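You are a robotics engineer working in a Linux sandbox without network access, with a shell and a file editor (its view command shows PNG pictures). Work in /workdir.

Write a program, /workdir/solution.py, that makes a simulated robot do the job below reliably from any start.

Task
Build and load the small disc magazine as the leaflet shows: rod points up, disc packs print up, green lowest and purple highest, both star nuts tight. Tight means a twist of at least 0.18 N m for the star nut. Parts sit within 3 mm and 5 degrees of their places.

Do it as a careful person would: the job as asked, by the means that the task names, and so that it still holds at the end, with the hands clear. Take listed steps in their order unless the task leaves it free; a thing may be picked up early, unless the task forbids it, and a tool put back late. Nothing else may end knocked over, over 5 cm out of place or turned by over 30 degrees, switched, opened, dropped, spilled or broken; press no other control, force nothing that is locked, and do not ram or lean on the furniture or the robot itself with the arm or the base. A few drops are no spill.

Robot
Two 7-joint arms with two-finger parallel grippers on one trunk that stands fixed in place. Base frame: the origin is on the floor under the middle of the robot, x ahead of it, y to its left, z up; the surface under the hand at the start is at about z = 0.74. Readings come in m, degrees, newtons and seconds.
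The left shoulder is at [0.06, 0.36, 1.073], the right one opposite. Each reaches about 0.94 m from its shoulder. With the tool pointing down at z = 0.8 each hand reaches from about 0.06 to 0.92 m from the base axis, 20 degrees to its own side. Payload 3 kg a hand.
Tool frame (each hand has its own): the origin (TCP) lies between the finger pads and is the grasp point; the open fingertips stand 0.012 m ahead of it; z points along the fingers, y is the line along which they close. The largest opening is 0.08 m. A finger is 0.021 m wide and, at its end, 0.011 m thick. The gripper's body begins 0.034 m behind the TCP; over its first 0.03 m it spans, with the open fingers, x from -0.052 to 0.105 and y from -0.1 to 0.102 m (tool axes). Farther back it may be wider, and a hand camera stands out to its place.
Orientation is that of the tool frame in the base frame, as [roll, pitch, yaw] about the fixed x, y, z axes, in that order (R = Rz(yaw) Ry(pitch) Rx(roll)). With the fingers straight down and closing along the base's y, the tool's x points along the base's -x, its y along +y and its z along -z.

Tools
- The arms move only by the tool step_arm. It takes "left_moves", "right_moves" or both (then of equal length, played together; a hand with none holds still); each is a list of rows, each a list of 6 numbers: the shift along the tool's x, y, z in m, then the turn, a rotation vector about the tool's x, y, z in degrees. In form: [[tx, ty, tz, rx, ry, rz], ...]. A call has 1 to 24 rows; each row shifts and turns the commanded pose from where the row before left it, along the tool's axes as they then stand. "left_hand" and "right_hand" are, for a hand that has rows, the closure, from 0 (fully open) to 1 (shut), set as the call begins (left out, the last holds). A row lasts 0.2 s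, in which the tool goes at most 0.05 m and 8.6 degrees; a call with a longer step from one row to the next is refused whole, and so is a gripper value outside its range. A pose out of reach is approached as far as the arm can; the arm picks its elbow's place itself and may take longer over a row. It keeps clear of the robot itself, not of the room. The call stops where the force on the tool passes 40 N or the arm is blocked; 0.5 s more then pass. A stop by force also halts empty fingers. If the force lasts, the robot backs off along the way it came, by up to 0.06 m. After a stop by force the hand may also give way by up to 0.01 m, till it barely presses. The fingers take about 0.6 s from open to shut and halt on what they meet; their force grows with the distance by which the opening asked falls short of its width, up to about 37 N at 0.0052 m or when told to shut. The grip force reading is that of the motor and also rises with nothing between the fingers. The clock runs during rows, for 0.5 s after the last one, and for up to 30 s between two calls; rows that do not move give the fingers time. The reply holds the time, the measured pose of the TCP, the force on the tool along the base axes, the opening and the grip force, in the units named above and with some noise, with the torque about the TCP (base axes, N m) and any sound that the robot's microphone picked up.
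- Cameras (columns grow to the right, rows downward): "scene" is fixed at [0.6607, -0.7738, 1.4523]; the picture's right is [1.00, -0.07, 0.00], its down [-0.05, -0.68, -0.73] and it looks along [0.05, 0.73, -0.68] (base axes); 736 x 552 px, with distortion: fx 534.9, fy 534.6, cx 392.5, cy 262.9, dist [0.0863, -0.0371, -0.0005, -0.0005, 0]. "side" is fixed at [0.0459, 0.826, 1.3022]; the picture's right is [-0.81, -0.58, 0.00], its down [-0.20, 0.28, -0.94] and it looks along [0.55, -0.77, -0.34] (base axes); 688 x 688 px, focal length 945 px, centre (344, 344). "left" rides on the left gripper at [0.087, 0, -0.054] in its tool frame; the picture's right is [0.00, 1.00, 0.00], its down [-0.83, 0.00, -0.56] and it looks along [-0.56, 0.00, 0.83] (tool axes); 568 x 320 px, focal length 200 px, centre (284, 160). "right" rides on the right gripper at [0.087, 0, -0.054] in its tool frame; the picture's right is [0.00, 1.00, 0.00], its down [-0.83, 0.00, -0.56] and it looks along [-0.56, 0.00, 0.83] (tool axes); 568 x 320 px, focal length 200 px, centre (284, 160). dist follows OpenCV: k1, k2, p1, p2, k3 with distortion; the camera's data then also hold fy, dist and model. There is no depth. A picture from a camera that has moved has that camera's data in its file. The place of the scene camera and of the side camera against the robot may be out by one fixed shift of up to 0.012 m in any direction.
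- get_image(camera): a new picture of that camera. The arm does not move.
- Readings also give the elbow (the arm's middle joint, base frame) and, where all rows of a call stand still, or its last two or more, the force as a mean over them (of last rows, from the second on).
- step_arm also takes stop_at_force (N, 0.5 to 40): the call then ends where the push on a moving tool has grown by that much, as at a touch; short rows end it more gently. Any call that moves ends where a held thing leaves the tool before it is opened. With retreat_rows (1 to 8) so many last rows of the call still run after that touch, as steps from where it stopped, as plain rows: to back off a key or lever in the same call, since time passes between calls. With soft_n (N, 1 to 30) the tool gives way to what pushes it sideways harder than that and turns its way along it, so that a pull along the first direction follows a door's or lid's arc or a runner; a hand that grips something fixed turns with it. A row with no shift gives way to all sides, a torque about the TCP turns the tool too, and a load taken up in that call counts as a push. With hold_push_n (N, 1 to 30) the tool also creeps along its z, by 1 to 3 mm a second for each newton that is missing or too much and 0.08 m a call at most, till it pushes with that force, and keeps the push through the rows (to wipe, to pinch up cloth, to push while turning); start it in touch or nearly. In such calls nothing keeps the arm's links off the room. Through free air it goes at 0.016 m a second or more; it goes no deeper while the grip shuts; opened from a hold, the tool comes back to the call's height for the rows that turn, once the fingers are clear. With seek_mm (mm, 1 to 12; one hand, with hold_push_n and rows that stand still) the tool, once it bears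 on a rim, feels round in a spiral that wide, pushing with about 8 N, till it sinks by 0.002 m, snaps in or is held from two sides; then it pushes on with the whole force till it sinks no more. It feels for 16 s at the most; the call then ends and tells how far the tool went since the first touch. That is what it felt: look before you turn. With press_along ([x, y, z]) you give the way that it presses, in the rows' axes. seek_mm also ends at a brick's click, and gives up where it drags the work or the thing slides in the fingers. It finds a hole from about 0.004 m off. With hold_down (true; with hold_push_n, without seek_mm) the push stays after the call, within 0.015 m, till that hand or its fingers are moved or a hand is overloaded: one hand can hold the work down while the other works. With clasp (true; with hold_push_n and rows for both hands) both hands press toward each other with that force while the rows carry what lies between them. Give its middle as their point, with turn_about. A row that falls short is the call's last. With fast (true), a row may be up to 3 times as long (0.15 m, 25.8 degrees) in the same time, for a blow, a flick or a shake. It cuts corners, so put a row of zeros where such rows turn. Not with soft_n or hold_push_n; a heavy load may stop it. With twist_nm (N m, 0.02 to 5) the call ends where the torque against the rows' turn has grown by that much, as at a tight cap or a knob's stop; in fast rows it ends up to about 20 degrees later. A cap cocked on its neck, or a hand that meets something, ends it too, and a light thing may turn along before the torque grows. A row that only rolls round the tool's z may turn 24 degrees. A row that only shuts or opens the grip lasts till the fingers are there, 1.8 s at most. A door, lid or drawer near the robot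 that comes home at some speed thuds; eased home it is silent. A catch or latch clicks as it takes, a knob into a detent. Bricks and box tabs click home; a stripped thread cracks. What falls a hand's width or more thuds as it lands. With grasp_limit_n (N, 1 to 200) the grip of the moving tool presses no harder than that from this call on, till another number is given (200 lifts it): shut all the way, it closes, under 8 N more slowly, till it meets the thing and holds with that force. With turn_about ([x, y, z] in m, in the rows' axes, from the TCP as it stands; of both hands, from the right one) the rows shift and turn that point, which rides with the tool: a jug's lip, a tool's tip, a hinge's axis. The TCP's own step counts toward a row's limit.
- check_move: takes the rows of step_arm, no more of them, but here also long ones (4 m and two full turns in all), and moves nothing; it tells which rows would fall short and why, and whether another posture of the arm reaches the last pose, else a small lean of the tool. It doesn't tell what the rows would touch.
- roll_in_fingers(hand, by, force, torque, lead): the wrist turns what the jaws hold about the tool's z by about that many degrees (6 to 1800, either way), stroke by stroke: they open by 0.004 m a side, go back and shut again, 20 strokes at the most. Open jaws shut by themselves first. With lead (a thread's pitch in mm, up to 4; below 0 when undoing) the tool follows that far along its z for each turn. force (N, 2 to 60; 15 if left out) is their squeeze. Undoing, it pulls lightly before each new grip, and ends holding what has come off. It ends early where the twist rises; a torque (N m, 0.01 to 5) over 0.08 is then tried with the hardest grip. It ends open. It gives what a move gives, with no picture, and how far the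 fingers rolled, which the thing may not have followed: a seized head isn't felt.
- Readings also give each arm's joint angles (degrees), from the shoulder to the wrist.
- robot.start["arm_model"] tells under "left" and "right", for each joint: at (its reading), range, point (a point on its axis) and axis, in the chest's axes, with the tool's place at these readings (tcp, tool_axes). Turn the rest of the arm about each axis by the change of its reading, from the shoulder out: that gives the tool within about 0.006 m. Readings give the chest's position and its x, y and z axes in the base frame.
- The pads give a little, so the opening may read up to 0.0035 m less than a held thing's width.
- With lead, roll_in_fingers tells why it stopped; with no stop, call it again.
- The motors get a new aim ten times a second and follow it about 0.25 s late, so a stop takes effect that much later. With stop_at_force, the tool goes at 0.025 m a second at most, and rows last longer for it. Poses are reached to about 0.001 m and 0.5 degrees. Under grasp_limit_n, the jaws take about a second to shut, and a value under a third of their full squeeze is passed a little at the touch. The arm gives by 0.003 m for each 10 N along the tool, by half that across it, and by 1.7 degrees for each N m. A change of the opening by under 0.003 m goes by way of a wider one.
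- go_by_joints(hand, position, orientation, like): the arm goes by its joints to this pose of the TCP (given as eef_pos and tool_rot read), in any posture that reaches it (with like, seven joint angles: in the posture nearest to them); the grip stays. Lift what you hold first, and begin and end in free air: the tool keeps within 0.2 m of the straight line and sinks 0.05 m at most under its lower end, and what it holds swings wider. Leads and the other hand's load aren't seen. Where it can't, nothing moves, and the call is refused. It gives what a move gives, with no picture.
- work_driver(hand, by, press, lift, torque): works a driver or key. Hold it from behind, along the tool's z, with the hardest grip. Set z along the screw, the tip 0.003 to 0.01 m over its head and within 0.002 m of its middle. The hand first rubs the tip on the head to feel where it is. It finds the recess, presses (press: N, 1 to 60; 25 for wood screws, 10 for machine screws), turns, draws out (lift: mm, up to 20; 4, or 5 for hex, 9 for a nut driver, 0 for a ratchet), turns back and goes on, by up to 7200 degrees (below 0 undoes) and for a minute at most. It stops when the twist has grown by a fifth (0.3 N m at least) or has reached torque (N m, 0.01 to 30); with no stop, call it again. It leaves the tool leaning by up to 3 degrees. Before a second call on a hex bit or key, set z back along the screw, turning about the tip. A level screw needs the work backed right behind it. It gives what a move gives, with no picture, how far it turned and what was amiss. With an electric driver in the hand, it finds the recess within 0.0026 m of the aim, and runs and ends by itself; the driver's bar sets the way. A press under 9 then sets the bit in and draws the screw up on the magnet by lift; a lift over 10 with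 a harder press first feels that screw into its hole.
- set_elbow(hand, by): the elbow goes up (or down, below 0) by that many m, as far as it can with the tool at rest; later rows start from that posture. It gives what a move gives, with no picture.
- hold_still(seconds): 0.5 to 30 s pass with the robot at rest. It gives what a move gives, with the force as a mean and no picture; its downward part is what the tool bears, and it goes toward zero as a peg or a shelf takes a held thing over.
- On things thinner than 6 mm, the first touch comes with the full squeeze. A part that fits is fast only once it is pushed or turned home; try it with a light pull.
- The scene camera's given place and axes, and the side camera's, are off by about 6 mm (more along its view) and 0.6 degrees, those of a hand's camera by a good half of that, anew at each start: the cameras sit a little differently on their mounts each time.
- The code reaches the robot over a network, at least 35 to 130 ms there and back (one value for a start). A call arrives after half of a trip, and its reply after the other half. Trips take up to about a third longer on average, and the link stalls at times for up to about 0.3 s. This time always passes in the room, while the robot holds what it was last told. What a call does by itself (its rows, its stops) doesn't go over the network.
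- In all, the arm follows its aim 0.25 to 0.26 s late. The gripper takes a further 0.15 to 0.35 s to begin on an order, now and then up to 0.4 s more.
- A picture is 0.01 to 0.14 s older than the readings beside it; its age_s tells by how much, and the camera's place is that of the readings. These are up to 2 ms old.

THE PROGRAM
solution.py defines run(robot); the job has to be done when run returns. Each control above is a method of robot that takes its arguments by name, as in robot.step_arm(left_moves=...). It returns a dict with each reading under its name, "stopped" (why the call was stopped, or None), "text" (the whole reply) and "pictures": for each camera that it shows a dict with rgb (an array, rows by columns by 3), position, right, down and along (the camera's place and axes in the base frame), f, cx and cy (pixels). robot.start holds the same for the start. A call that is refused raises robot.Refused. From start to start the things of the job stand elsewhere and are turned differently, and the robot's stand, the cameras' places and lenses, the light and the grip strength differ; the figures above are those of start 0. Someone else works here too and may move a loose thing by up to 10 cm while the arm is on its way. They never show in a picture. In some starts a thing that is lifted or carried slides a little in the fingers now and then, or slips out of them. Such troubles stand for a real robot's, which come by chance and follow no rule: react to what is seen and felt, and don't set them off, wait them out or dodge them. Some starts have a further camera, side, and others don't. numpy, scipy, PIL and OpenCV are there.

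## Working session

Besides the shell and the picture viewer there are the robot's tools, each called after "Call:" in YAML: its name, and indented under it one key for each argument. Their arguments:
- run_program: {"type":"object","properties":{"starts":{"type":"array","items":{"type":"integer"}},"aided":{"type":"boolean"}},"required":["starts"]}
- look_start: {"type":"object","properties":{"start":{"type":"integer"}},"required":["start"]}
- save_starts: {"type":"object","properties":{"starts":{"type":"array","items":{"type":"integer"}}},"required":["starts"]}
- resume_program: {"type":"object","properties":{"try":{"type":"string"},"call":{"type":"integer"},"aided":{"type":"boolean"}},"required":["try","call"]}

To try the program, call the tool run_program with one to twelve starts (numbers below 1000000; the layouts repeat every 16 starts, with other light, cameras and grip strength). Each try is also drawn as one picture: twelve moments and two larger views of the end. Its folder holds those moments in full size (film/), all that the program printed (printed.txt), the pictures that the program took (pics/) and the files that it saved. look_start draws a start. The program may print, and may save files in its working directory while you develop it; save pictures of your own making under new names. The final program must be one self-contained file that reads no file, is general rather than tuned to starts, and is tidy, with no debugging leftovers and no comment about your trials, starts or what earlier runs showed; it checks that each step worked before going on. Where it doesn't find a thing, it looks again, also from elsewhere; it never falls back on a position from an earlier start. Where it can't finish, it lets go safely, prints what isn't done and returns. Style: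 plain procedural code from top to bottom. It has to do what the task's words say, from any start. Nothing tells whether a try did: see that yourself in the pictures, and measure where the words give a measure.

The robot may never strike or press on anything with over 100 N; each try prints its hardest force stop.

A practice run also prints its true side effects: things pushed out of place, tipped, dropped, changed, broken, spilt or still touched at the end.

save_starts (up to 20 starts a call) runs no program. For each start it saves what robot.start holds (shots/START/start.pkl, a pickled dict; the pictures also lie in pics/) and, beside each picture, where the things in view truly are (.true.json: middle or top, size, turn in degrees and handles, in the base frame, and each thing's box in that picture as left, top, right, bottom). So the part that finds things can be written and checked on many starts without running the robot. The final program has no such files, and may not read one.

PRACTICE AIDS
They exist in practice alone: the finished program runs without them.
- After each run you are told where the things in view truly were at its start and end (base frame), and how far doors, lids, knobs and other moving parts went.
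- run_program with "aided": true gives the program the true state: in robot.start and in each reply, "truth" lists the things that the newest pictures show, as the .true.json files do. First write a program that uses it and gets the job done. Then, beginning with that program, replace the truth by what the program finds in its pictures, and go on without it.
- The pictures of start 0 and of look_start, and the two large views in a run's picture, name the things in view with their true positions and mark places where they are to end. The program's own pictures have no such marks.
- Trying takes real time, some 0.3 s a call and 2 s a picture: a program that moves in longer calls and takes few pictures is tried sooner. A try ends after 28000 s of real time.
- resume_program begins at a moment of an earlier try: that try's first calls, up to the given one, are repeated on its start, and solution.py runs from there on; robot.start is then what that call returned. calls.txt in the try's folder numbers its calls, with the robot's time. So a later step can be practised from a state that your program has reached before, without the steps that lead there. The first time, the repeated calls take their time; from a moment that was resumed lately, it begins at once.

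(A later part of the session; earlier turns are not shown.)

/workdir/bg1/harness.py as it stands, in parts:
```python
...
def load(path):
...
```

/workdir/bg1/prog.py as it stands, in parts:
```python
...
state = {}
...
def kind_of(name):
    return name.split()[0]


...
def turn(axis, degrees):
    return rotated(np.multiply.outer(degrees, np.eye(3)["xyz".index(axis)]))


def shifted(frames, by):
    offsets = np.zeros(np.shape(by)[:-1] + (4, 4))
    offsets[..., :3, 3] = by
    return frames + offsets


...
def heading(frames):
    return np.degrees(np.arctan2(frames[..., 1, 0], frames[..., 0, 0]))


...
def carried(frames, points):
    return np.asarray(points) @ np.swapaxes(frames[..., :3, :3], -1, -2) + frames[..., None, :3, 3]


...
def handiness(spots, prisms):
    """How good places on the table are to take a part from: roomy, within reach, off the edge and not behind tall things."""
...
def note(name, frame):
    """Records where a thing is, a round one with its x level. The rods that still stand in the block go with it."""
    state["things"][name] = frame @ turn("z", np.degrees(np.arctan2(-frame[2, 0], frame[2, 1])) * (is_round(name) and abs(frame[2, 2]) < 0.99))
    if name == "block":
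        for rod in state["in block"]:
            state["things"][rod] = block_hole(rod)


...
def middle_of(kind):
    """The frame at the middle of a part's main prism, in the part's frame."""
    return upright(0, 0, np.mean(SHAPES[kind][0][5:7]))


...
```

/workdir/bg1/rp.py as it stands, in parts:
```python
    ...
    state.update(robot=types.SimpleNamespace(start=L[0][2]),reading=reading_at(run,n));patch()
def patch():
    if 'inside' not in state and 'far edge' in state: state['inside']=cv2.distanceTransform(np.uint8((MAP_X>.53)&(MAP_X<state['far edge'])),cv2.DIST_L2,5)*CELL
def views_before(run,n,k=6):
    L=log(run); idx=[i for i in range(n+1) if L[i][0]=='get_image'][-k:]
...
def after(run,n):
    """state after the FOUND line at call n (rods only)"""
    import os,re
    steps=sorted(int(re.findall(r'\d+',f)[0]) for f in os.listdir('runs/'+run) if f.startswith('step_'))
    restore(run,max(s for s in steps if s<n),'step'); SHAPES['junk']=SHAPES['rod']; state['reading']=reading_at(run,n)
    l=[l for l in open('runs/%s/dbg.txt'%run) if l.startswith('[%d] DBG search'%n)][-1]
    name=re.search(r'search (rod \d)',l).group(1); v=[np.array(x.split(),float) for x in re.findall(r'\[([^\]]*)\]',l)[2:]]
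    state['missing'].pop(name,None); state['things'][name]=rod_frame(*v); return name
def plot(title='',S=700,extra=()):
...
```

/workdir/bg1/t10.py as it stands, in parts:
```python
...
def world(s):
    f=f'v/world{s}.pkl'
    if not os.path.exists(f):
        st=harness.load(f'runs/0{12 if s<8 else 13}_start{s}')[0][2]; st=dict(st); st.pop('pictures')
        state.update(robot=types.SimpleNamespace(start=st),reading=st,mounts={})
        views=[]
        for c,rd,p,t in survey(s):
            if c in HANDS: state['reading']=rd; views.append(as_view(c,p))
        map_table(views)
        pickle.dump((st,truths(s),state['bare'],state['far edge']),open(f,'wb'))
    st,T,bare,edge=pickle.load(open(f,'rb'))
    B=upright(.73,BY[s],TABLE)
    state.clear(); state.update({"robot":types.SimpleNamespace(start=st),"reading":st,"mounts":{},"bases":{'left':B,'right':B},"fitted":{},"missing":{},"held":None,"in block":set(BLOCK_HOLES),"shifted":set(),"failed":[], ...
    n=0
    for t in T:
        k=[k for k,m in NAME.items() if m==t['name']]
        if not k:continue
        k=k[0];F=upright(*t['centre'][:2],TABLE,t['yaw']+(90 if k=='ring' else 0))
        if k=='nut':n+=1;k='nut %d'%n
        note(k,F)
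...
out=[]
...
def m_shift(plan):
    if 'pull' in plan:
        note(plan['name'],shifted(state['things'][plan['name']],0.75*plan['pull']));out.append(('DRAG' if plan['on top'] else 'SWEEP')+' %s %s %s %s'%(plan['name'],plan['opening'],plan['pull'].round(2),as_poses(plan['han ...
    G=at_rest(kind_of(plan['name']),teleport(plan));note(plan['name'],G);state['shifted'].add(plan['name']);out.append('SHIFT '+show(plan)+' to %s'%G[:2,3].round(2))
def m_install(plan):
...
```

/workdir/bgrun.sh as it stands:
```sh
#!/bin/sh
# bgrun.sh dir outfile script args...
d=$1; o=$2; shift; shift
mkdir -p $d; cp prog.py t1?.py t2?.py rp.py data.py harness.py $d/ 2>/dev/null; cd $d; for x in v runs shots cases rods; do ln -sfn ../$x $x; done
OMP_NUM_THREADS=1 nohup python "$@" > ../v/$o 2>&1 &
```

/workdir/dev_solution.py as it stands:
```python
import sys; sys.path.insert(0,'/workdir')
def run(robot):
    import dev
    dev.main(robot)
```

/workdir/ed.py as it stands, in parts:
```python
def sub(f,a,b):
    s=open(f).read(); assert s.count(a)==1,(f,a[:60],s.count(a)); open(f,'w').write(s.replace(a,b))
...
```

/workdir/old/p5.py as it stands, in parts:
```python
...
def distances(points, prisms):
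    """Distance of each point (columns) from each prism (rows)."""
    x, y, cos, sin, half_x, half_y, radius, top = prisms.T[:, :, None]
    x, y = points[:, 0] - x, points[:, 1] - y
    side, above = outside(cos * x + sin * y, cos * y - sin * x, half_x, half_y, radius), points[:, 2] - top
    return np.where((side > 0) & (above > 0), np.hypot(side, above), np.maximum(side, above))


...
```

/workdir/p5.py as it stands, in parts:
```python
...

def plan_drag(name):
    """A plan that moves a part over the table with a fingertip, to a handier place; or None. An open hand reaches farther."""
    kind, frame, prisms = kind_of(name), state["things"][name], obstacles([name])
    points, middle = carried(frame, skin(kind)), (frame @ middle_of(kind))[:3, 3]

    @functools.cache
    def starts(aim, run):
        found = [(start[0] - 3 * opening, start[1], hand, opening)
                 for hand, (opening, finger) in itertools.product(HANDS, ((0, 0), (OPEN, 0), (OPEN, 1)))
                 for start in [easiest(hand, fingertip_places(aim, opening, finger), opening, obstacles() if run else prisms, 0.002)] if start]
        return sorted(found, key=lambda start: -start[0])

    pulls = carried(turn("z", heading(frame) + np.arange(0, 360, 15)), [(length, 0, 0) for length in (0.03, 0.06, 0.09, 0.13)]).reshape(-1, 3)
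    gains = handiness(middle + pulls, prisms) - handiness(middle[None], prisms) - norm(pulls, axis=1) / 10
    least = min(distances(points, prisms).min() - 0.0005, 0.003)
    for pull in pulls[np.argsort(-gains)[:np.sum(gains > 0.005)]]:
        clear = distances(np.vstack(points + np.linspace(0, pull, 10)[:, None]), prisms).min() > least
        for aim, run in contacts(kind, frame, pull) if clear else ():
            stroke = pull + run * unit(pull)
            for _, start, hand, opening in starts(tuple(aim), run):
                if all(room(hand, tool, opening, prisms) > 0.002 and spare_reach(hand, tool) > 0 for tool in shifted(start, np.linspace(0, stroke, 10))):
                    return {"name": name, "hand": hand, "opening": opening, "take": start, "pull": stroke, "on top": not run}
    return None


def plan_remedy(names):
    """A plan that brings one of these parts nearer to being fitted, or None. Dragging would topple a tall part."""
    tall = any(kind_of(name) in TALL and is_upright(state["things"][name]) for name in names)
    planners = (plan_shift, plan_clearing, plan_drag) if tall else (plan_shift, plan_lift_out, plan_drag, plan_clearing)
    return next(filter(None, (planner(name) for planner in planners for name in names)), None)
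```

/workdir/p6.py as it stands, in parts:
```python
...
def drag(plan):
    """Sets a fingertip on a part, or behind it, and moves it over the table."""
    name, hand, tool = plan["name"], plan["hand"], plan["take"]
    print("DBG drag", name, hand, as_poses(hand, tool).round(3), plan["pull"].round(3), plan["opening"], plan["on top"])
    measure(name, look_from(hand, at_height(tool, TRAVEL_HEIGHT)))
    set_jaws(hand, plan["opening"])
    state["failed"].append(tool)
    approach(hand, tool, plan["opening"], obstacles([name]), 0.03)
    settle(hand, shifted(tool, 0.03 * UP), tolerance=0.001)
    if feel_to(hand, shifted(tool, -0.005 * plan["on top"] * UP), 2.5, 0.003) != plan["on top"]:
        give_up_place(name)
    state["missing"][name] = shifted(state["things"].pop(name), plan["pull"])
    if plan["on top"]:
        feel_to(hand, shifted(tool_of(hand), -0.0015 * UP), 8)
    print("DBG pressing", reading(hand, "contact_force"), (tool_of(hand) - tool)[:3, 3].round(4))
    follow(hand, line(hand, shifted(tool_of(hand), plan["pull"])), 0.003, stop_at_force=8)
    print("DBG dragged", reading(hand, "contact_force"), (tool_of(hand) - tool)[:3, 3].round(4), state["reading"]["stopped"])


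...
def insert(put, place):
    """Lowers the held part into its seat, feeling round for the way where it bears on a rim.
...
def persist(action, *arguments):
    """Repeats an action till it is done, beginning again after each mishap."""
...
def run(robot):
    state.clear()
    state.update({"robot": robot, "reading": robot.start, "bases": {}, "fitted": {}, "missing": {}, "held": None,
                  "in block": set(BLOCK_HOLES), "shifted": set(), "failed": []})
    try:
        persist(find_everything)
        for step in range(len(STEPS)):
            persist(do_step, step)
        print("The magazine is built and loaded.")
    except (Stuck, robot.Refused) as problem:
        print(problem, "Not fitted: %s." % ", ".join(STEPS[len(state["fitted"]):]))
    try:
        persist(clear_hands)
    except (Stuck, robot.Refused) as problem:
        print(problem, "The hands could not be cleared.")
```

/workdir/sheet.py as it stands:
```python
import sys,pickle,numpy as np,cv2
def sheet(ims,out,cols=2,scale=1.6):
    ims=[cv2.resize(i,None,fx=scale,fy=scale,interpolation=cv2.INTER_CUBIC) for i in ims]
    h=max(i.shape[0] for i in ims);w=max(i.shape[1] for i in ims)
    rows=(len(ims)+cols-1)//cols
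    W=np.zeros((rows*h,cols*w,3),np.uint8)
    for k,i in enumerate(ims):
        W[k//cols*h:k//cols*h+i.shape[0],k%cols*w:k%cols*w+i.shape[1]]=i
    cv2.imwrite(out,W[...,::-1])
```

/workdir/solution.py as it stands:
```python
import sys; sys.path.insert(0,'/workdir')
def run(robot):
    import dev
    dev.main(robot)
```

```bash
cd /workdir; cat exp5.py; for s in 141 144; do echo == $s; grep -n -E "DROP|FOUND|LOST|plan |drag|pressing" runs/027_start$s/dbg.txt | cut -c1-200 | tail -22; done; cat v/o1.txt | cut -c1-250
```

```text
"""every rod is dropped once; rods that cannot be recovered are left as junk"""
import numpy as np,dev
def go(P,robot,mode,p):
    S=P.state;S.clear();S.update({"robot": robot, "reading": robot.start, "bases": {}, "fitted": {}, "missing": {}, "held": None,"in block": set(P.BLOCK_HOLES), "shifted": set(), "failed": [],"tilt":mode['tilt']})
    P.SHAPES['junk']=P.SHAPES['rod'];shift0=P.plan_shift;P.plan_shift=lambda n,*a:None if 'junk' in n else shift0(n,*a)
    P.plan_ahead=lambda *a:None
    P.persist(P.find_everything)
    for step in range(2):P.persist(P.do_step,step)
    for k in range(4):
        try:P.persist(P.do_step,len(S['fitted']))
        except P.Stuck as e:
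            p('LOST',e)
            if S['held']:return
            for n in list(S['missing']):del S['missing'][n]
            for n in [n for n in S['things'] if n.startswith('rod') and n not in S['fitted'] and n not in S['in block']]:S['things']['junk %d'%k]=S['things'].pop(n)
== 141
73:[243] DBG FOUND rod 1 [0.8454 0.0021 0.745 ] tilt 90.0 truth [{'centre': [0.846, 0.002, 0.745], 'yaw': 153.0, 'tilt': 90, 'foot_top_z': [0.738, 0.752]}]
74:[243] DBG drag rod 1 left [   0.836    0.021    0.765    0.     -21.    -180.   ] [0.028 0.053 0.   ] 0.08 True
76:[252] DBG pressing [0.0, 0.9, 4.0] [-0.0013  0.0001 -0.0009]
77:[253] DBG dragged [-1.1, -2.5, 5.4] [ 0.0251  0.0525 -0.0011] None
82:[268] DBG FOUND rod 1 [0.8719 0.054  0.745 ] tilt 90.0 truth [{'centre': [0.873, 0.054, 0.745], 'yaw': 153.0, 'tilt': 90, 'foot_top_z': [0.738, 0.752]}]
83:[268] DBG plan rod 2 left 3.25 [  0.816   0.196   0.838   0.     -0.    -55.982] [  0.72   0.33   0.83   0.    -0.   -50.  ] False t 666.4
89:[284] DBG DROP at [0.72  0.331 0.777] [-0. -0.] 0
102:[301] DBG FOUND rod 2 [0.7202 0.3306 0.793 ] tilt 0.0 truth [{'centre': [0.721, 0.33, 0.793], 'yaw': -115.0, 'tilt': 0, 'foot_top_z': [0.74, 0.846]}]
103:[301] DBG drag rod 1 left [   0.877    0.063    0.765    7.     -35.    -180.   ] [-0.022  0.034  0.   ] 0.08 False
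105:[310] DBG pressing [0.0, -0.1, -0.3] [-0.0002 -0.0004  0.0004]
106:[311] DBG dragged [-0.1, -0.2, 0.1] [-0.0225  0.0332 -0.0013] None
111:[326] DBG FOUND rod 1 [0.8559 0.0704 0.745 ] tilt 90.0 truth [{'centre': [0.856, 0.07, 0.745], 'yaw': 136.0, 'tilt': 90, 'foot_top_z': [0.738, 0.752]}]
112:[326] LOST There is no way to take the rod.
113:[326] DBG plan rod 3 left 3.12 [  0.84    0.235   0.839  -4.146  -2.795 -56.012] [  0.748  -0.004   0.842  -4.829  -1.297 -74.969] False t 820.5
117:[339] DBG DROP at [0.84  0.234 0.768] [0. 0.] 0
122:[356] DBG FOUND rod 3 [0.8404 0.2351 0.8006] tilt 0.1 truth [{'centre': [0.841, 0.235, 0.801], 'yaw': -127.0, 'tilt': 0, 'foot_top_z': [0.748, 0.854]}]
123:[356] DBG plan rod 3 left 3.12 [  0.84    0.235   0.838  -4.063  -3.009 -52.423] [  0.748  -0.004   0.842  -4.829  -1.297 -74.969] False t 893.9
131:[385] DBG plan rod 4 left 2.79 [  0.864   0.275   0.84   -5.151  -8.571 -31.006] [ 0.748 -0.055  0.843  3.425 -9.395 20.031] False t 963.6
136:[399] DBG DROP at [0.863 0.276 0.79 ] [0. 0.] 4
150:[438] DBG FOUND rod 4 [0.6132 0.2406 0.745 ] tilt 90.0 truth [{'centre': [0.614, 0.24, 0.745], 'yaw': -60.0, 'tilt': 90, 'foot_top_z': [0.738, 0.752]}]
151:[438] DBG plan rod 4 left 1.52 [   0.616    0.242    0.753    0.       0.    -149.651] [ 0.748 -0.055  0.841  0.    -0.    70.031] True t 1074.7
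163:[483] LOST There is no way to take the rod.
== 144
3:[36] DBG plan cylinder right 2.51 [ 0.653  0.13   0.79   0.    -0.    85.   ] [  0.73   -0.031   0.803   0.     -0.    114.981] False t 70.4
12:[77] DBG plan plate right 2.62 [  0.643   0.059   0.757   0.     -0.    120.   ] [  0.73   -0.031   0.805   0.     -0.    114.981] False t 140.9
20:[108] DBG plan rod 4 left 3.25 [  0.794   0.246   0.838   0.     -0.    -53.009] [  0.748  -0.005   0.841   0.     -0.    -75.019] False t 181.9
25:[122] DBG DROP at [0.795 0.247 0.789] [-0. -0.] 4
32:[139] DBG FOUND rod 4 [0.6721 0.11   0.745 ] tilt 90.0 truth [{'centre': [0.673, 0.111, 0.745], 'yaw': -25.0, 'tilt': 90, 'foot_top_z': [0.738, 0.752]}]
33:[139] DBG plan rod 4 left 1.36 [   0.673    0.113    0.753    0.       0.    -114.702] [ 0.748 -0.005  0.841  0.    -0.    89.981] True t 229.2
45:[182] DBG plan rod 3 left 2.78 [   0.822    0.209    0.84    14.618   -3.363 -102.957] [   0.748   -0.056    0.843    6.335  -13.597 -155.019] False t 326.8
49:[198] DBG DROP at [0.821 0.208 0.769] [ 0. -0.] 1
54:[215] DBG FOUND rod 3 [0.822  0.2092 0.801 ] tilt 0.0 truth [{'centre': [0.823, 0.21, 0.801], 'yaw': -55.0, 'tilt': 0, 'foot_top_z': [0.748, 0.854]}]
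55:[215] DBG plan rod 3 left 2.78 [   0.822    0.209    0.84    14.613   -3.387 -103.051] [   0.748   -0.056    0.843    6.335  -13.597 -155.019] False t 377.2
64:[252] DBG plan rod 2 left 2.96 [  0.85    0.173   0.84   -3.917  -9.201 -23.062] [   0.712   -0.005    0.843   -7.069    7.073 -135.019] False t 441.6
69:[264] DBG DROP at [0.851 0.175 0.79 ] [-0. -0.] 2
89:[303] DBG FOUND rod 2 [0.7951 0.0045 0.7614] tilt 111.6 truth [{'centre': [0.795, 0.005, 0.761], 'yaw': 118.0, 'tilt': 111, 'foot_top_z': [0.736, 0.787]}]
90:[303] LOST There is no way to take the rod.
91:[303] DBG plan rod 1 left 2.32 [  0.877   0.136   0.84   -4.597 -14.278 -17.847] [   0.712   -0.005    0.843   -9.638   11.494 -140.019] False t 558.7
96:[317] DBG DROP at [0.878 0.135 0.79 ] [0.   0.01] 1
116:[357] DBG FOUND rod 1 [0.5412 0.25   0.745 ] tilt 90.0 truth [{'centre': [0.537, 0.248, 0.745], 'yaw': -55.0, 'tilt': 90, 'foot_top_z': [0.739, 0.751]}]
117:[357] DBG plan rod 1 left 1.52 [ 0.539  0.248  0.753 -0.    -0.    36.104] [ 0.712 -0.005  0.841  0.    -0.    49.981] True t 706.2
0 3 on4 [0.1  0.08] [1.  0.3] 17 SHIFT rod 4:l e1.0 l12 y-164>l10 y-45 to [0.8  0.32]; rod 4:l e1.5 l10 y-45>l0 y135 HO
1 1 on27 [0.09 0.26] [ 1.  -0.2] 17 SHIFT rod 2:l e0.9 l14 y-9>l10 y-30 to [0.57 0.52]; rod 2:l e1.6 l0 y-30>l20 y25 HO
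2 3 on27 [0.1  0.18] [ 0.4 -0.9] 20 SHIFT rod 2:l e1.0 l10 y-66>l0 y-66 to [0.59 0.29]; rod 2:l e1.6 l0 y-66>l0 y135 HO
3 3 flat [0.07 0.08] [ 0.3 -0.9] 1 rod 4:l e0.7 l20 y-71>l0 y135 HO
4 2 on27 [-0.    0.12] [0.5 0.9] 3 rod 1:l e0.1 l25 y65>l0 y45 HO
5 2 flat [0.05 0.13] [-0.8  0.5] 5 SHIFT rod 2:l e1.4 l10 y-32>l10 y-92 to [ 0.61 -0.22]; rod 2:r e1.6 l0 y87>l0 y-135 HO
6 1 on27 [0.1  0.16] [-0.7  0.7] 15 rod 2:l e-0.9 l41 y-43>l50 y-130
7 3 on11 [-0.03  0.07] [-0.9 -0.3] 22 rod 3:l e0.6 l46 y-160>l40 y-20
8 2 flat [0.04 0.14] [-0.8 -0.5] 1 rod 3:l e1.5 l0 y-147>l0 y44 HO
9 1 on7 [0.01 0.08] [-1.   0.1] 14 DRAG rod 3 0.08 [-0.13  0.01  0.  ] [-28. -28. 135.]; rod 3:l e1.5 l0 y-185>l0 y59 HO
10 3 on27 [0.04 0.24] [0. 1.] 2 rod 1:l e0.1 l15 y89>l0 y135 HO
11 0 on27 [0.04 0.12] [-0.8 -0.6] 104 DRAG rod 2 0 [-0.1  -0.08  0.  ] [-14. -49. 150.]; rod 2:l e1.3 l50 y-143>l40 y-60
12 2 on27 [0.01 0.13] [ 0.9 -0.4] 56 DRAG rod 2 0.08 [-0.12  0.06  0.  ] [  21.  -28. -150.]; rod 2:l e1.6 l0 y-26>l0 y45 HO
13 3 on17 [0.05 0.02] [ 0.4 -0.9] 82 STUCK There is no way to take the rod.
14 0 on27 [0.08 0.15] [ 0.8 -0.6] 20 DRAG rod 1 0 [-0.1   0.08  0.  ] [  14.  -14. -135.]; rod 1:l e1.0 l20 y-39>l0 y90 HO
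15 3 on15 [-0.    0.11] [-0.2 -0.9] 2 rod 4:l e1.5 l6 y-101>l0 y135 HO
16 2 flat [0.05 0.16] [-0.3 -0.9] 6 SHIFT rod 3:l e2.1 l0 y-109>l0 y-49 to [0.66 0.36]; rod 3:l e1.6 l0 y-49>l0 y44 HO
17 2 on23 [0.01 0.18] [-0.9  0.2] 1 rod 4:l e0.8 l7 y-13>l20 y54 HO
18 3 on17 [0.02 0.1 ] [-0.1 -0.9] 2 rod 2:l e1.5 l8 y-94>l0 y135 HO
19 2 on27 [0.04 0.05] [ 0.2 -1. ] 3 rod 3:l e0.4 l22 y-80>l0 y44 HO
20 3 on24 [0.02 0.22] [ 0.9 -0.1] 1 rod 2:l e0.2 l24 y4>l0 y135 HO
21 1 on17 [0.05 0.06] [-0.2 -0.9] 7 rod 3:l e-0.3 l38 y75>l0 y74 HO
22 3 on27 [0.08 0.14] [0.8 0.5] 1 rod 4:l e0.2 l20 y31>l0 y135 HO
23 0 on20 [0.04 0.11] [0.7 0.7] 42 SHIFT rod 2:r e1.7 l11 y44>l10 y86 to [0.63 0.05]; rod 2:r e1.6 l0 y86>l10 y-35 HO
24 1 flat [0.03 0.12] [-0.9 -0.5] 1 rod 2:l e1.2 l0 y-153>l0 y70 HO
25 2 on27 [0.01 0.18] [0.4 0.9] 35 SWEEP rod 2 0.08 [-0.14  0.02  0.  ] [  0.  -0. -75.]; rod 2:l e1.3 l0 y67>l0 y44 HO
26 3 flat [0.06 0.12] [ 1.  -0.2] 7 DRAG rod 1 0.08 [-0.06  0.01  0.  ] [  -7.    7. -150.]; rod 1:l e1.1 l10 y-13>l0 y135 HO
```

```bash
cd /workdir; sed -n 70,100p rp.py; cat > x.py <<'E'
from rp import *
from sheet import sheet
ims=[]
for run,n in (('027_start141',243),('027_start141',326),('027_start144',303)):
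    name=after(run,n); print(name,state['things'][name][:3].round(3).tolist())
    ims.append(plot(run))
cv2.imwrite('v/a.png',np.vstack(ims))
E
python x.py; sed -n 150,164p runs/027_start141/dbg.txt | cut -c1-200
```

```text
    for p in extra: cv2.circle(im,px(p),1,(200,0,0),-1)
    cv2.polylines(im,[np.array([px(p) for p in zip(state['far edge'],MAP_Y[0])])],False,(0,0,0)); cv2.putText(im,title,(5,15),0,.5,(0,0,0)); return im
def rodcase(f):
    c=pickle.load(open(f if '/' in f else 'rods/%s.pkl'%f,'rb')); state.clear(); state.update(c['state']); state['robot']=types.SimpleNamespace(start=c['start']); SHAPES['junk']=SHAPES['rod']
    V=[];patch()
    for cam,rd,p in c['shots']:
        state['reading']=rd; v=as_view(cam,p); v['raw']=p['rgb']; V.append(v)
    return c,V
rod 1 [[-0.785, 0.411, 0.464, 0.821], [0.411, -0.215, 0.886, -0.045], [0.464, 0.886, -0.0, 0.745]]
rod 1 [[-0.518, 0.5, 0.694, 0.819], [0.5, -0.482, 0.72, 0.032], [0.694, 0.72, -0.0, 0.745]]
rod 2 [[0.369, -0.006, 0.929, 0.746], [-0.006, -1.0, -0.004, 0.005], [0.929, -0.004, -0.369, 0.781]]
[438] DBG FOUND rod 4 [0.6132 0.2406 0.745 ] tilt 90.0 truth [{'centre': [0.614, 0.24, 0.745], 'yaw': -60.0, 'tilt': 90, 'foot_top_z': [0.738, 0.752]}]
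[438] DBG plan rod 4 left 1.52 [   0.616    0.242    0.753    0.       0.    -149.651] [ 0.748 -0.055  0.841  0.    -0.    70.031] True t 1074.7
[440] DBG measure rod 4 [-0.5 -0.5] 0.99
[443] DBG measure rod 4 [ 0.2 -0.1] 0.98
[448] DBG grip rod 4 left 0.009 [50.1  0.   7.3] [0.6, 0.3, -0.3]
[448] DBG meet [0.7  0.24 0.83]
[451] DBG slide rod 4 0 1.95 1.95
[453] DBG slide rod 4 0 2.14 2.14
[464] DBG grip rod 4 right 0.0092 [-0.2  0.  90.3] [-0.4, 0.1, 0.6]
[468] DBG slide rod 4 1 3.09 3.09
[470] DBG slide rod 4 0 2.78 2.78
[479] DBG lower rod 4 0 [1.1 0.6 1.3] lowest -12.0 [0.9, 0.4, -0.5]
[483] DBG seated rod 4 0.7
[483] LOST There is no way to take the rod.
[483] DBG real time 2401 cwd /workdir/runs/027_start141
```

View /workdir/v/a.png

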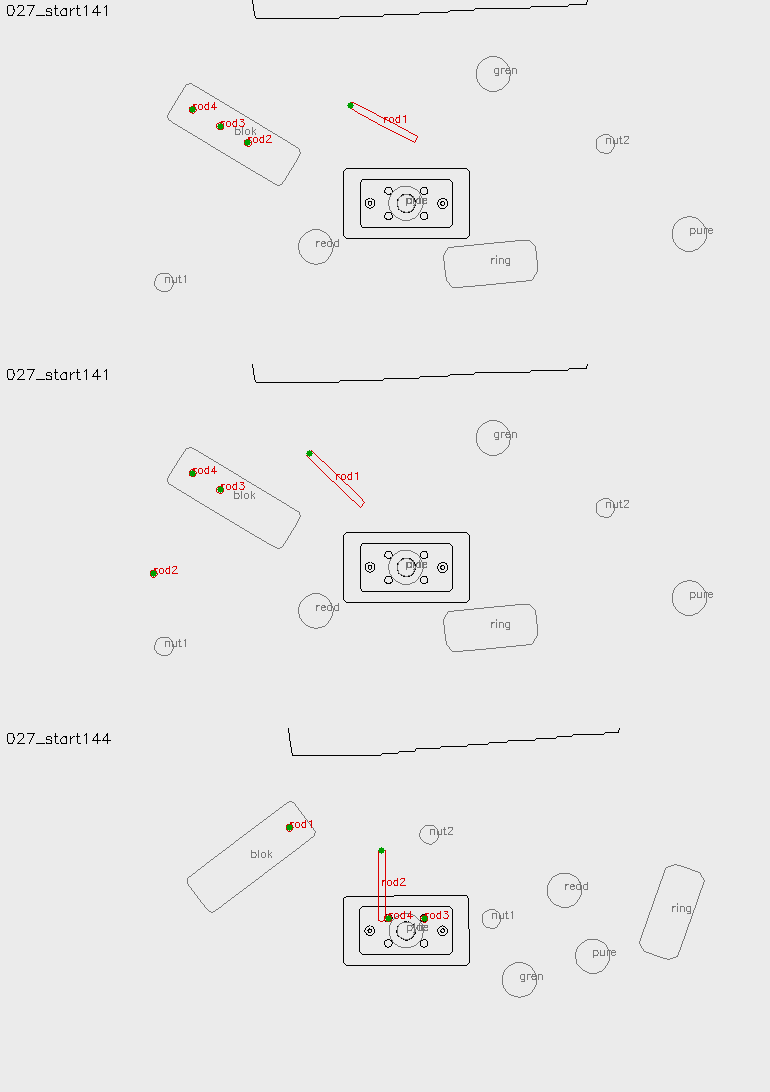

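```bash
cd /workdir; ./bgrun.sh bg o2.txt t17.py 64 128; sleep 560; cat v/o1.txt v/o2.txt | grep -c .; grep -h "STUCK" v/o1.txt v/o2.txt | cut -c1-250
```

```text
98
13 3 on17 [0.05 0.02] [ 0.4 -0.9] 82 STUCK There is no way to take the rod.
55 3 on24 [0.04 0.01] [0.2 0.9] 44 STUCK There is no way to take the rod.
61 1 on22 [ 0.04 -0.03] [-0.4 -0.8] 72 STUCK There is no way to take the rod.
86 3 flat [0.1  0.03] [ 0.8 -0.5] 6 STUCK There is no way to take the rod.
95 1 flat [0.12 0.15] [-0.2  1. ] 48 SHIFT rod 4:l e3.2 l0 y-52>l0 y-70 to [0.6  0.09]; STUCK There is no way to take the rod.
```

```bash
cd /workdir; sed -n '1,/^def hints/p' p4.py | head -230
```

```text
# ---------------------------------------------------------------- knowing where things are

def covers(name, frame, point):
    x, y, _ = carried(inv(frame), [point])[0]
    return outside(x, y, *SHAPES[kind_of(name)][0][2:5]) < 0.006


def block_hole(rod):
    return state["things"]["block"] @ upright(BLOCK_HOLES[rod], 0, 0.008)


def note(name, frame):
    """Records where a thing is, a round one with its x level. The rods that still stand in the block go with it."""
    state["things"][name] = frame @ turn("z", np.degrees(np.arctan2(-frame[2, 0], frame[2, 1])) * (is_round(name) and abs(frame[2, 2]) < 0.99))
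    if name == "block":
        for rod in state["in block"]:
            state["things"][rod] = block_hole(rod)


def best_find(name, views):
    """Where the views show an upright part that is not one of the other known things, or None."""
    kind, finds = kind_of(name), []
    for view in views:
        for score, frame in candidates(kind, view)[:4]:
            frame, support = fit(name, frame, view, 1.0)
            taken = any(covers(other, place, frame[:3, 3]) for other, place in state["things"].items() if other not in BLOCK_HOLES)
            if support > 0.5 and score + support > SEARCH[kind][3] + 0.85 and not taken:
                finds.append((score + support - norm(frame[:2, 3] - view["position"][:2]) / 2, frame))
    return max(finds, key=lambda find: find[0])[1] if finds else None


def survey(x=0.64, pitch=2):
    stops = (("left", 0.40), ("left", 0.12), ("right", -0.44), ("right", -0.16))
    return [look_from(hand, upright(x, y, 1.03) @ turn("y", pitch) @ DOWN) for hand, y in stops]


def views_around(hand, place):
    """Close views of a place from all sides."""
    views = []
    for yaw, pitch, z in ((60, 0, 0.92), (0, -20, 0.93), (-15, 0, 0.91), (-90, 0, 0.91), (-170, 20, 0.92), (-90, 0, 0.98)):
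        tool = upright(*place[:2], z, bearing(hand, place) + HANDS[hand] * yaw) @ turn("y", pitch) @ DOWN
        views.append(look_from(hand, shifted(tool, (*-tool[:2, 2] * (z - TABLE - 0.03) - (0.1 * (z > 0.95), 0), 0))))
    return views


def calibrate(hand, base, views):
    """Looks at the base from all sides, and so finds the mount of the hand's camera and the base as that arm sees it."""
    views = [view for view in views if view["hand"] == hand] + views_around(hand, base[:3, 3])
    state["mounts"][hand] = np.zeros(7)
    for reach in (1.5, 0.5, 0.5, 0.2, 0.2):
        fits = [(*fit("base", base, view, reach), view) for view in views]
        least = min(0.5, np.median([support for _, support, _ in fits]))
        sights = [matches("base", frame, view, 2) for frame, support, view in fits if support >= least]
        base = adjust(base, sights, level_freedom("base", base), [hand])
    print("DBG base", hand, base[:3, 3].round(4), round(heading(base), 2), round(support_of("base", base, views), 2), (state["mounts"][hand] * 1000).round(1))
    if support_of("base", base, views) < 0.6:
        raise Mishap("The %s hand's pictures of the base do not agree." % hand)
    state["bases"][hand] = state["things"]["base"] = base


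def map_table(views):
    """Notes where bare wood is seen, where it ends at the foot of the leaflet, and how far each place is inside its borders."""
    maps = [colour_maps(view, 0.0) for view in views]
    wood = np.max([cv2.morphologyEx(masks["wood"], cv2.MORPH_OPEN, np.ones((5, 5), np.uint8)) for masks in maps], axis=0)
    seen = np.max([sum(masks.values()) for masks in maps], axis=0)
    state["bare"] = cv2.distanceTransform(np.uint8(wood), cv2.DIST_L2, 5) * CELL
    blocked = cv2.morphologyEx(seen - wood, cv2.MORPH_OPEN, np.ones((25, 11), np.uint8)) > 0
    edge = np.where(blocked & (MAP_X > (MAP_X * wood).max(0)) & (wood.mean(0) > 0.25), MAP_X, MAP_X.max()).min(0)
    state["far edge"] = cv2.erode(edge[None], np.ones((1, 21), np.uint8))[0]
    border = max(cv2.findContours(np.uint8(wood), cv2.RETR_EXTERNAL, cv2.CHAIN_APPROX_SIMPLE)[0], key=cv2.contourArea)
    inside = cv2.fillPoly(np.zeros(wood.shape, np.uint8), [cv2.convexHull(border)], 1) * (MAP_X < state["far edge"])
    state["inside"] = cv2.distanceTransform(inside, cv2.DIST_L2, 5) * CELL


def find(names, views):
    """Finds upright parts in the views; for those that are not found there, it looks again from elsewhere."""
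    for other_look in ((0.64, 2), (0.74, -12), (0.58, 14), None):
        for name in names:
            frame = None if name in state["things"] else best_find(name, views)
            if frame is not None:
                note(name, frame)
        missing = [name for name in names if name not in state["things"]]
        if not missing:
            return
        views = survey(*other_look) if other_look else []
    raise Stuck("Not found: %s." % ", ".join(missing))


def find_everything():
    state.update(things={}, mounts={})
    views = survey()
    find(["base"], views)
    for hand in HANDS:
        calibrate(hand, state["things"]["base"], views)
    for view in views:
        view["maps"].clear()
    state["first survey"] = views
    map_table(views)
    find(LOOSE, views)
    return True


def give_up_place(name):
    state["in block"].discard(name)
    state["missing"][name] = state["things"].pop(name)
    raise Mishap("The %s is not seen where it should be." % name)


def measure(name, view):
    """Checks in a view that a loose part is about where it was thought to be, and notes the exact place of an upright one."""
    thing = "block" if name in state["in block"] else name
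    frame, support = fit(thing, state["things"][thing], view)
    print("DBG measure", name, ((frame - state["things"][thing])[:2, 3] * 1000).round(1), round(support, 2))
    if support < (0.72 if thing == "block" else 0.45):
        give_up_place(thing)
    if is_upright(frame):
        note(thing, frame)
    elif norm((frame - state["things"][thing])[:3, 3]) > 0.006:
        give_up_place(thing)
    if thing != name and matches(name, state["things"][name], view, 3)[-1] < 0.3:
        give_up_place(name)


# ---------------------------------------------------------------- finding a part that may lie in any way

def middle_of(kind):
    """The frame at the middle of a part's main prism, in the part's frame."""
    return upright(0, 0, np.mean(SHAPES[kind][0][5:7]))


def turned_over(kind, frame):
    return frame @ middle_of(kind) @ turn("y", 180) @ inv(middle_of(kind))


def without_known(view):
    """The view with the outlines of the known things blanked out."""
    for name, frame in state["things"].items():
        rows = outline([(*prism[:-1], ANY) for prism in SHAPES[kind_of(name)]], carried(inv(frame), [lens(view)[0]])[0])
        for ends in carried(frame, rows[:, None, :3] + rows[:, None, 6:9] * [[-0.002], [0.002]]):
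            paint(view["clear"], view, ends, 1)
    return view


def clues(kind, view, blur):
    """For each pixel: the edge through it, as cosine and sine of twice its direction, and how well its colour suits the part."""
    if (kind, blur) not in view["maps"]:
        x, y = (cv2.Sobel(view["rgb"], -1, k, 1 - k, scale=12.5 / np.exp(view["wood"].mean())) for k in (1, 0))
        edges = np.dstack([np.sum(x * x - y * y, -1), np.sum(2 * x * y, -1)]) / (np.sum(x * x + y * y, -1, keepdims=True) + 25)
        masks = colour_masks(view, view["rgb"])
        own = masks["grey"] | masks["black"] if kind == "rod" else masks[SEARCH[kind][0]]
        image = np.dstack([edges * np.sqrt(1 + blur ** 2 / 2), 1.5 * own - 0.5 - 0.5 * masks["wood"]]) * view["clear"][..., None]
        view["maps"][kind, blur] = cv2.GaussianBlur(np.float32(image), (0, 0), blur)
    return view["maps"][kind, blur]


def intrusion(kind, middles):
    """How deep a part with its middle at each of these frames would be in the table, past its border or in another thing."""
    core = carried(middles, [(0, 0, z) for z in (np.linspace(-0.048, 0.048, 7) if kind == "rod" else [0])])
    if kind == "rod":
        core[..., 2] = np.where(np.abs(middles[:, 2:3, 2]) > 0.9, np.maximum(core[..., 2], middles[:, 2:3, 3] - 0.015), core[..., 2])
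    thinnest = min(SHAPES[kind][0][2], np.ptp(SHAPES[kind][0][5:7]) / 2)
    gaps = gaps_of(as_balls(core.reshape(-1, 3), thinnest), obstacles()).reshape(len(core), -1).min(1)
    lowest = carried(middles, skin(kind)[::3] - middle_of(kind)[:3, 3])[..., 2].min(1)
    inside = map_coordinates(state["inside"], ((middles[:, :2, 3] - (MAP_X[0, 0], MAP_Y[0, 0])) / CELL).T, order=1)
    return np.maximum(-np.min([gaps, lowest - TABLE, inside - 0.018], axis=0) - 0.0025, 0)


def likeness(kind, middles, views, blur, colour=0.5):
    """How well the views show the part's main prism with its middle at each of these frames."""
    rows = outline([(*SHAPES[kind][0][:-1], ANY)], np.array([0.1, 0.1 * (kind == "ring"), 0.3]))
    rows = rows[np.linspace(0, len(rows) - 1, 36).astype(int)]
    points = rows[:, :3] - middle_of(kind)[:3, 3]
    scores = 0
    for view in views:
        eye = np.einsum("ni,nij->nj", lens(view)[0] - middles[:, :3, 3], middles[:, :3, :3])
        if is_round(kind):
            facing = middles @ turn("z", np.degrees(np.arctan2(eye[:, 1], eye[:, 0])))
            eye[:, :2] = 1
        else:
            facing = middles.copy()
        facing[:, :3, :3] *= np.sign(eye)[:, None]
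        pixels = project(view, carried(facing, points))
        across = unit(project(view, carried(facing, points + 0.001 * rows[:, 6:9])) - pixels)[..., ::-1] * (-1, 1)
        across *= np.sign(np.sum(across * (pixels - pixels.mean(1, keepdims=True)), -1, keepdims=True))
        inner, edge, outer = (sample(clues(kind, view, blur), pixels + step * across) for step in (-2.5, 0, 2.5))
        x, y = np.moveaxis(across, -1, 0)
        scores += np.mean(edge[..., 0] * (x * x - y * y) + edge[..., 1] * 2 * x * y
                          + colour * (inner[..., 2] - 0.5 * np.maximum(outer[..., 2], 0)), 1)
    return scores / len(views) - 100 * intrusion(kind, middles)


def along_edges(points, views):
    """Frames at the points, with their z along the line that agrees best with the edges there in all views."""
    planes = 0.02 * np.diag(UP)
    for view in views:
        eye, axes, _ = lens(view)
        cos, sin, _ = sample(clues("rod", view, 3), project(view, points.reshape(200, -1, 3))).reshape(-1, 3).T
        angle = np.arctan2(sin, cos) / 2
        normals = unit(np.cross(points - eye, np.c_[-np.sin(angle), np.cos(angle)] @ axes[:, :2].T))
        planes = planes + np.hypot(cos, sin)[:, None, None] * normals[:, :, None] * normals[:, None]
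    lines = np.linalg.eigh(planes)[1][..., 0]
    return shifted(rotated(180 * unit(lines + UP)), points)


def likely_frames(kind, views, low, high):
    """The likeliest frames of a part in a box: random ones where the colour suits, each bettered by trial."""
    random = np.random.default_rng(0)
    points = random.uniform(low, high, (600, 500, 3))
    suits = sum(sample(clues(kind, view, 1.5), project(view, points))[..., 2] for view in views).ravel()
    points = points.reshape(-1, 3)[suits > max(0.5 * suits.max(), 0)]
    points = np.vstack([chunk[distances(chunk, obstacles()).min(0) > 0.002] for chunk in np.array_split(points, 20)])
    if not len(points):
        return []
    points = random.choice(points, 40000)
    turns = rotated(Rotation.from_quat(random.normal(size=(len(points), 4))).as_rotvec(degrees=True))
    middles = along_edges(points, views) if kind == "rod" else shifted(turns, points) @ upright(0, 0.04 * (kind == "ring"))
    scores = np.concatenate([likeness(kind, chunk, views, 3) for chunk in np.array_split(middles, 20)])
    size = norm(skin(kind) - middle_of(kind)[:3, 3], axis=1).max()
    for count, rounds, blur in ((1500, 12, 3), (300, 30, 1.5), (80, 50, 0.7)):
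        middles = middles[np.argsort(-scores)[:count]]
        scores = likeness(kind, middles, views, blur)
        for _ in range(rounds):
            twists = random.normal(size=(count, 6)) * random.uniform(0, 0.0015 * blur, (count, 1)) / np.repeat([1, size], 3)
            trials = displaced(middles, twists)
            better = likeness(kind, trials, views, blur)
            middles, scores = np.where((better > scores)[:, None, None], trials, middles), np.maximum(better, scores)
    found = []
    for middle in middles[np.argsort(-scores)]:
```

```bash
cd /workdir; cat > /tmp/e.py <<'E'
import sys; sys.path.insert(0,'/workdir')
from ed import *
sub('p5.py','''def plan_drag(name):
    """A plan that moves a part over the table with a fingertip, to a handier place; or None. An open hand reaches farther."""
''','''def plan_drag(name, anyhow=False):
    """A plan that moves a part over the table with a fingertip, to a handier place; or None. An open hand reaches farther.
    Anyhow: a short way only, but also to a worse place, or against something that may turn it."""
''')
sub('p5.py','''    pulls = carried(turn("z", heading(frame) + np.arange(0, 360, 15)), [(length, 0, 0) for length in (0.03, 0.06, 0.09, 0.13)]).reshape(-1, 3)
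    gains = handiness(middle + pulls, prisms) - handiness(middle[None], prisms) - norm(pulls, axis=1) / 10
    least = min(distances(points, prisms).min() - 0.0005, 0.003)
    for pull in pulls[np.argsort(-gains)[:np.sum(gains > 0.005)]]:
        clear = distances(np.vstack(points + np.linspace(0, pull, 10)[:, None]), prisms).min() > least
''','''    lengths = (0.035,) if anyhow else (0.03, 0.06, 0.09, 0.13)
    pulls = carried(turn("z", heading(frame) + np.arange(0, 360, 15)), [(length, 0, 0) for length in lengths]).reshape(-1, 3)
    gains = handiness(middle + pulls, prisms) - handiness(middle[None], prisms) - norm(pulls, axis=1) / 10
    gains -= sum(norm(middle + pulls - place, axis=1) < 0.02 for dragged, place in state["dragged"] if dragged == name)
    least = min(distances(points, prisms).min() - 0.0005, 0.003)
    for pull in pulls[np.argsort(-gains)[:np.sum(gains > (-0.05 if anyhow else 0.005))]]:
        clear = anyhow or distances(np.vstack(points + np.linspace(0, pull, 10)[:, None]), prisms).min() > least
''')
sub('p5.py','''    planners = (plan_shift, plan_clearing, plan_drag) if tall else (plan_shift, plan_lift_out, plan_drag, plan_clearing)
''','''    planners = (plan_shift, plan_clearing, plan_drag) if tall else (plan_shift, plan_lift_out, plan_drag, plan_clearing)
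    planners += (functools.partial(plan_drag, anyhow=True),)
''')
sub('p6.py','''    state["missing"][name] = shifted(state["things"].pop(name), plan["pull"])
''','''    state["dragged"].append((name, (state["things"][name] @ middle_of(kind_of(name)))[:3, 3]))
    state["missing"][name] = shifted(state["things"].pop(name), plan["pull"])
''')
sub('p6.py','''"shifted": set(), "failed": []})''','''"shifted": set(), "failed": [], "dragged": []})''')
sub('exp5.py','''"failed": [],''','''"failed": [],"dragged":[],''')
sub('t10.py','''"failed":[],''','''"failed":[],"dragged":[],''')
sub('t10.py','''    if 'pull' in plan:
        note(''','''    if 'pull' in plan:
        state['dragged'].append((plan['name'],(state['things'][plan['name']]@middle_of(kind_of(plan['name'])))[:3,3]))
        note(''')
sub('rp.py','''def patch():
''','''def patch():
    state.setdefault('dragged',[])
''')
E
python /tmp/e.py; ./mk.sh; cat v/o1.txt v/o2.txt | grep -c .; grep -h "STUCK" v/o1.txt v/o2.txt | cut -c1-250; pkill -f t17.py; ./bgrun.sh bg1 o3.txt t17.py x 13 55 61 86 95; cat > x.py <<'E'
import rp,t10,time
from rp import *
from t10 import out
for run,n in (('027_start141',243),('027_start144',303)):
    name=after(run,n); out.clear(); t0=time.time()
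    try:persist(do_step,len(state['fitted']))
    except Stuck as e:out.append('STUCK %s'%e)
    print(run,round(time.time()-t0),'; '.join(out),flush=True)
E
timeout 570 python x.py; cat v/o3.txt
```

```text
98
13 3 on17 [0.05 0.02] [ 0.4 -0.9] 82 STUCK There is no way to take the rod.
55 3 on24 [0.04 0.01] [0.2 0.9] 44 STUCK There is no way to take the rod.
61 1 on22 [ 0.04 -0.03] [-0.4 -0.8] 72 STUCK There is no way to take the rod.
86 3 flat [0.1  0.03] [ 0.8 -0.5] 6 STUCK There is no way to take the rod.
95 1 flat [0.12 0.15] [-0.2  1. ] 48 SHIFT rod 4:l e3.2 l0 y-52>l0 y-70 to [0.6  0.09]; STUCK There is no way to take the rod.
027_start141 62 SHIFT green:r e1.4 l45 y185>l45 y49 to [ 0.62 -0.3 ]; DRAG rod 1 0.08 [0.03 0.05 0.  ] [   0.  -21. -180.]; SHIFT rod 3:l e3.1 l5 y-55>l5 y-50 to [0.72 0.35]; SHIFT rod 2:l e3.2 l0 y-55>l0 y-30 to [0.69 0.5 ]; DRAG rod 1 0.08 [0.03 0.05 0.  ] [   0.  -35. -180.]; DRAG rod 1 0.08 [0.02 0.03 0.  ] [  14.  -35. -165.]; DRAG rod 1 0 [0.02 0.03 0.  ] [  -7.  -42. -195.]; DRAG rod 1 0.08 [0.02 0.03 0.  ] [ -21.  -35. -195.]; DRAG rod 1 0.08 [0.02 0.03 0.  ] [ -21.  -35. -195.]; STUCK There is no way to take the rod.
027_start144 15 DRAG rod 2 0.08 [ 0.03 -0.    0.  ] [-42.  21.  60.]; rod 2:l e0.2 l24 y-169>l0 y49 HO
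```

```bash
cd /workdir; sleep 420; cat v/o3.txt | cut -c1-600; python - <<'E'
import json
m=json.load(open('/workdir/modes.json'))
for s in (152,153,154): m[str(s)]={"exp":"exp5","chance":1,"kinds":["rod"],"tilt":0}
for s in (155,156,157): m[str(s)]={"chance":1,"wild":0.7,"kinds":["cylinder"]}
json.dump(m,open('/workdir/modes.json','w'))
E
cp dev_solution.py solution.py
```

```text
13 3 on17 [0.05 0.02] [ 0.4 -0.9] 83 DRAG rod 1 0.08 [-0.01  0.03  0.  ] [-35.  21.  60.]; rod 1:l e0.5 l28 y-70>l0 y135 HO
55 3 on24 [0.04 0.01] [0.2 0.9] 87 STUCK There is no way to take the rod.
61 1 on22 [ 0.04 -0.03] [-0.4 -0.8] 113 DRAG rod 3 0 [-0.02 -0.03  0.  ] [ 28.  14. -15.]; rod 3:r e1.4 l38 y58>l30 y105
86 3 flat [0.1  0.03] [ 0.8 -0.5] 26 STUCK There is no way to take the rod.
95 1 flat [0.12 0.15] [-0.2  1. ] 105 SHIFT rod 4:l e3.2 l0 y-52>l0 y-70 to [0.6  0.09]; SWEEP rod 3 0.08 [ 0.04 -0.    0.  ] [-14.  -0. -90.]; DRAG rod 3 0.08 [ 0.01 -0.03  0.  ] [-14.  -7. -75.]; SWEEP rod 3 0.08 [-0.03 -0.03  0.  ] [ -21.  -28. -195.]; SWEEP rod 3 0 [-0.03 -0.03  0.  ] [  -7.  -21. -180.]; SHIFT rod 3:l e1.2 l10 y-76>l10 y-56 to [0.66 0.18]; rod 3:l e0.9 l10 y-56>l0 y74 HO
```

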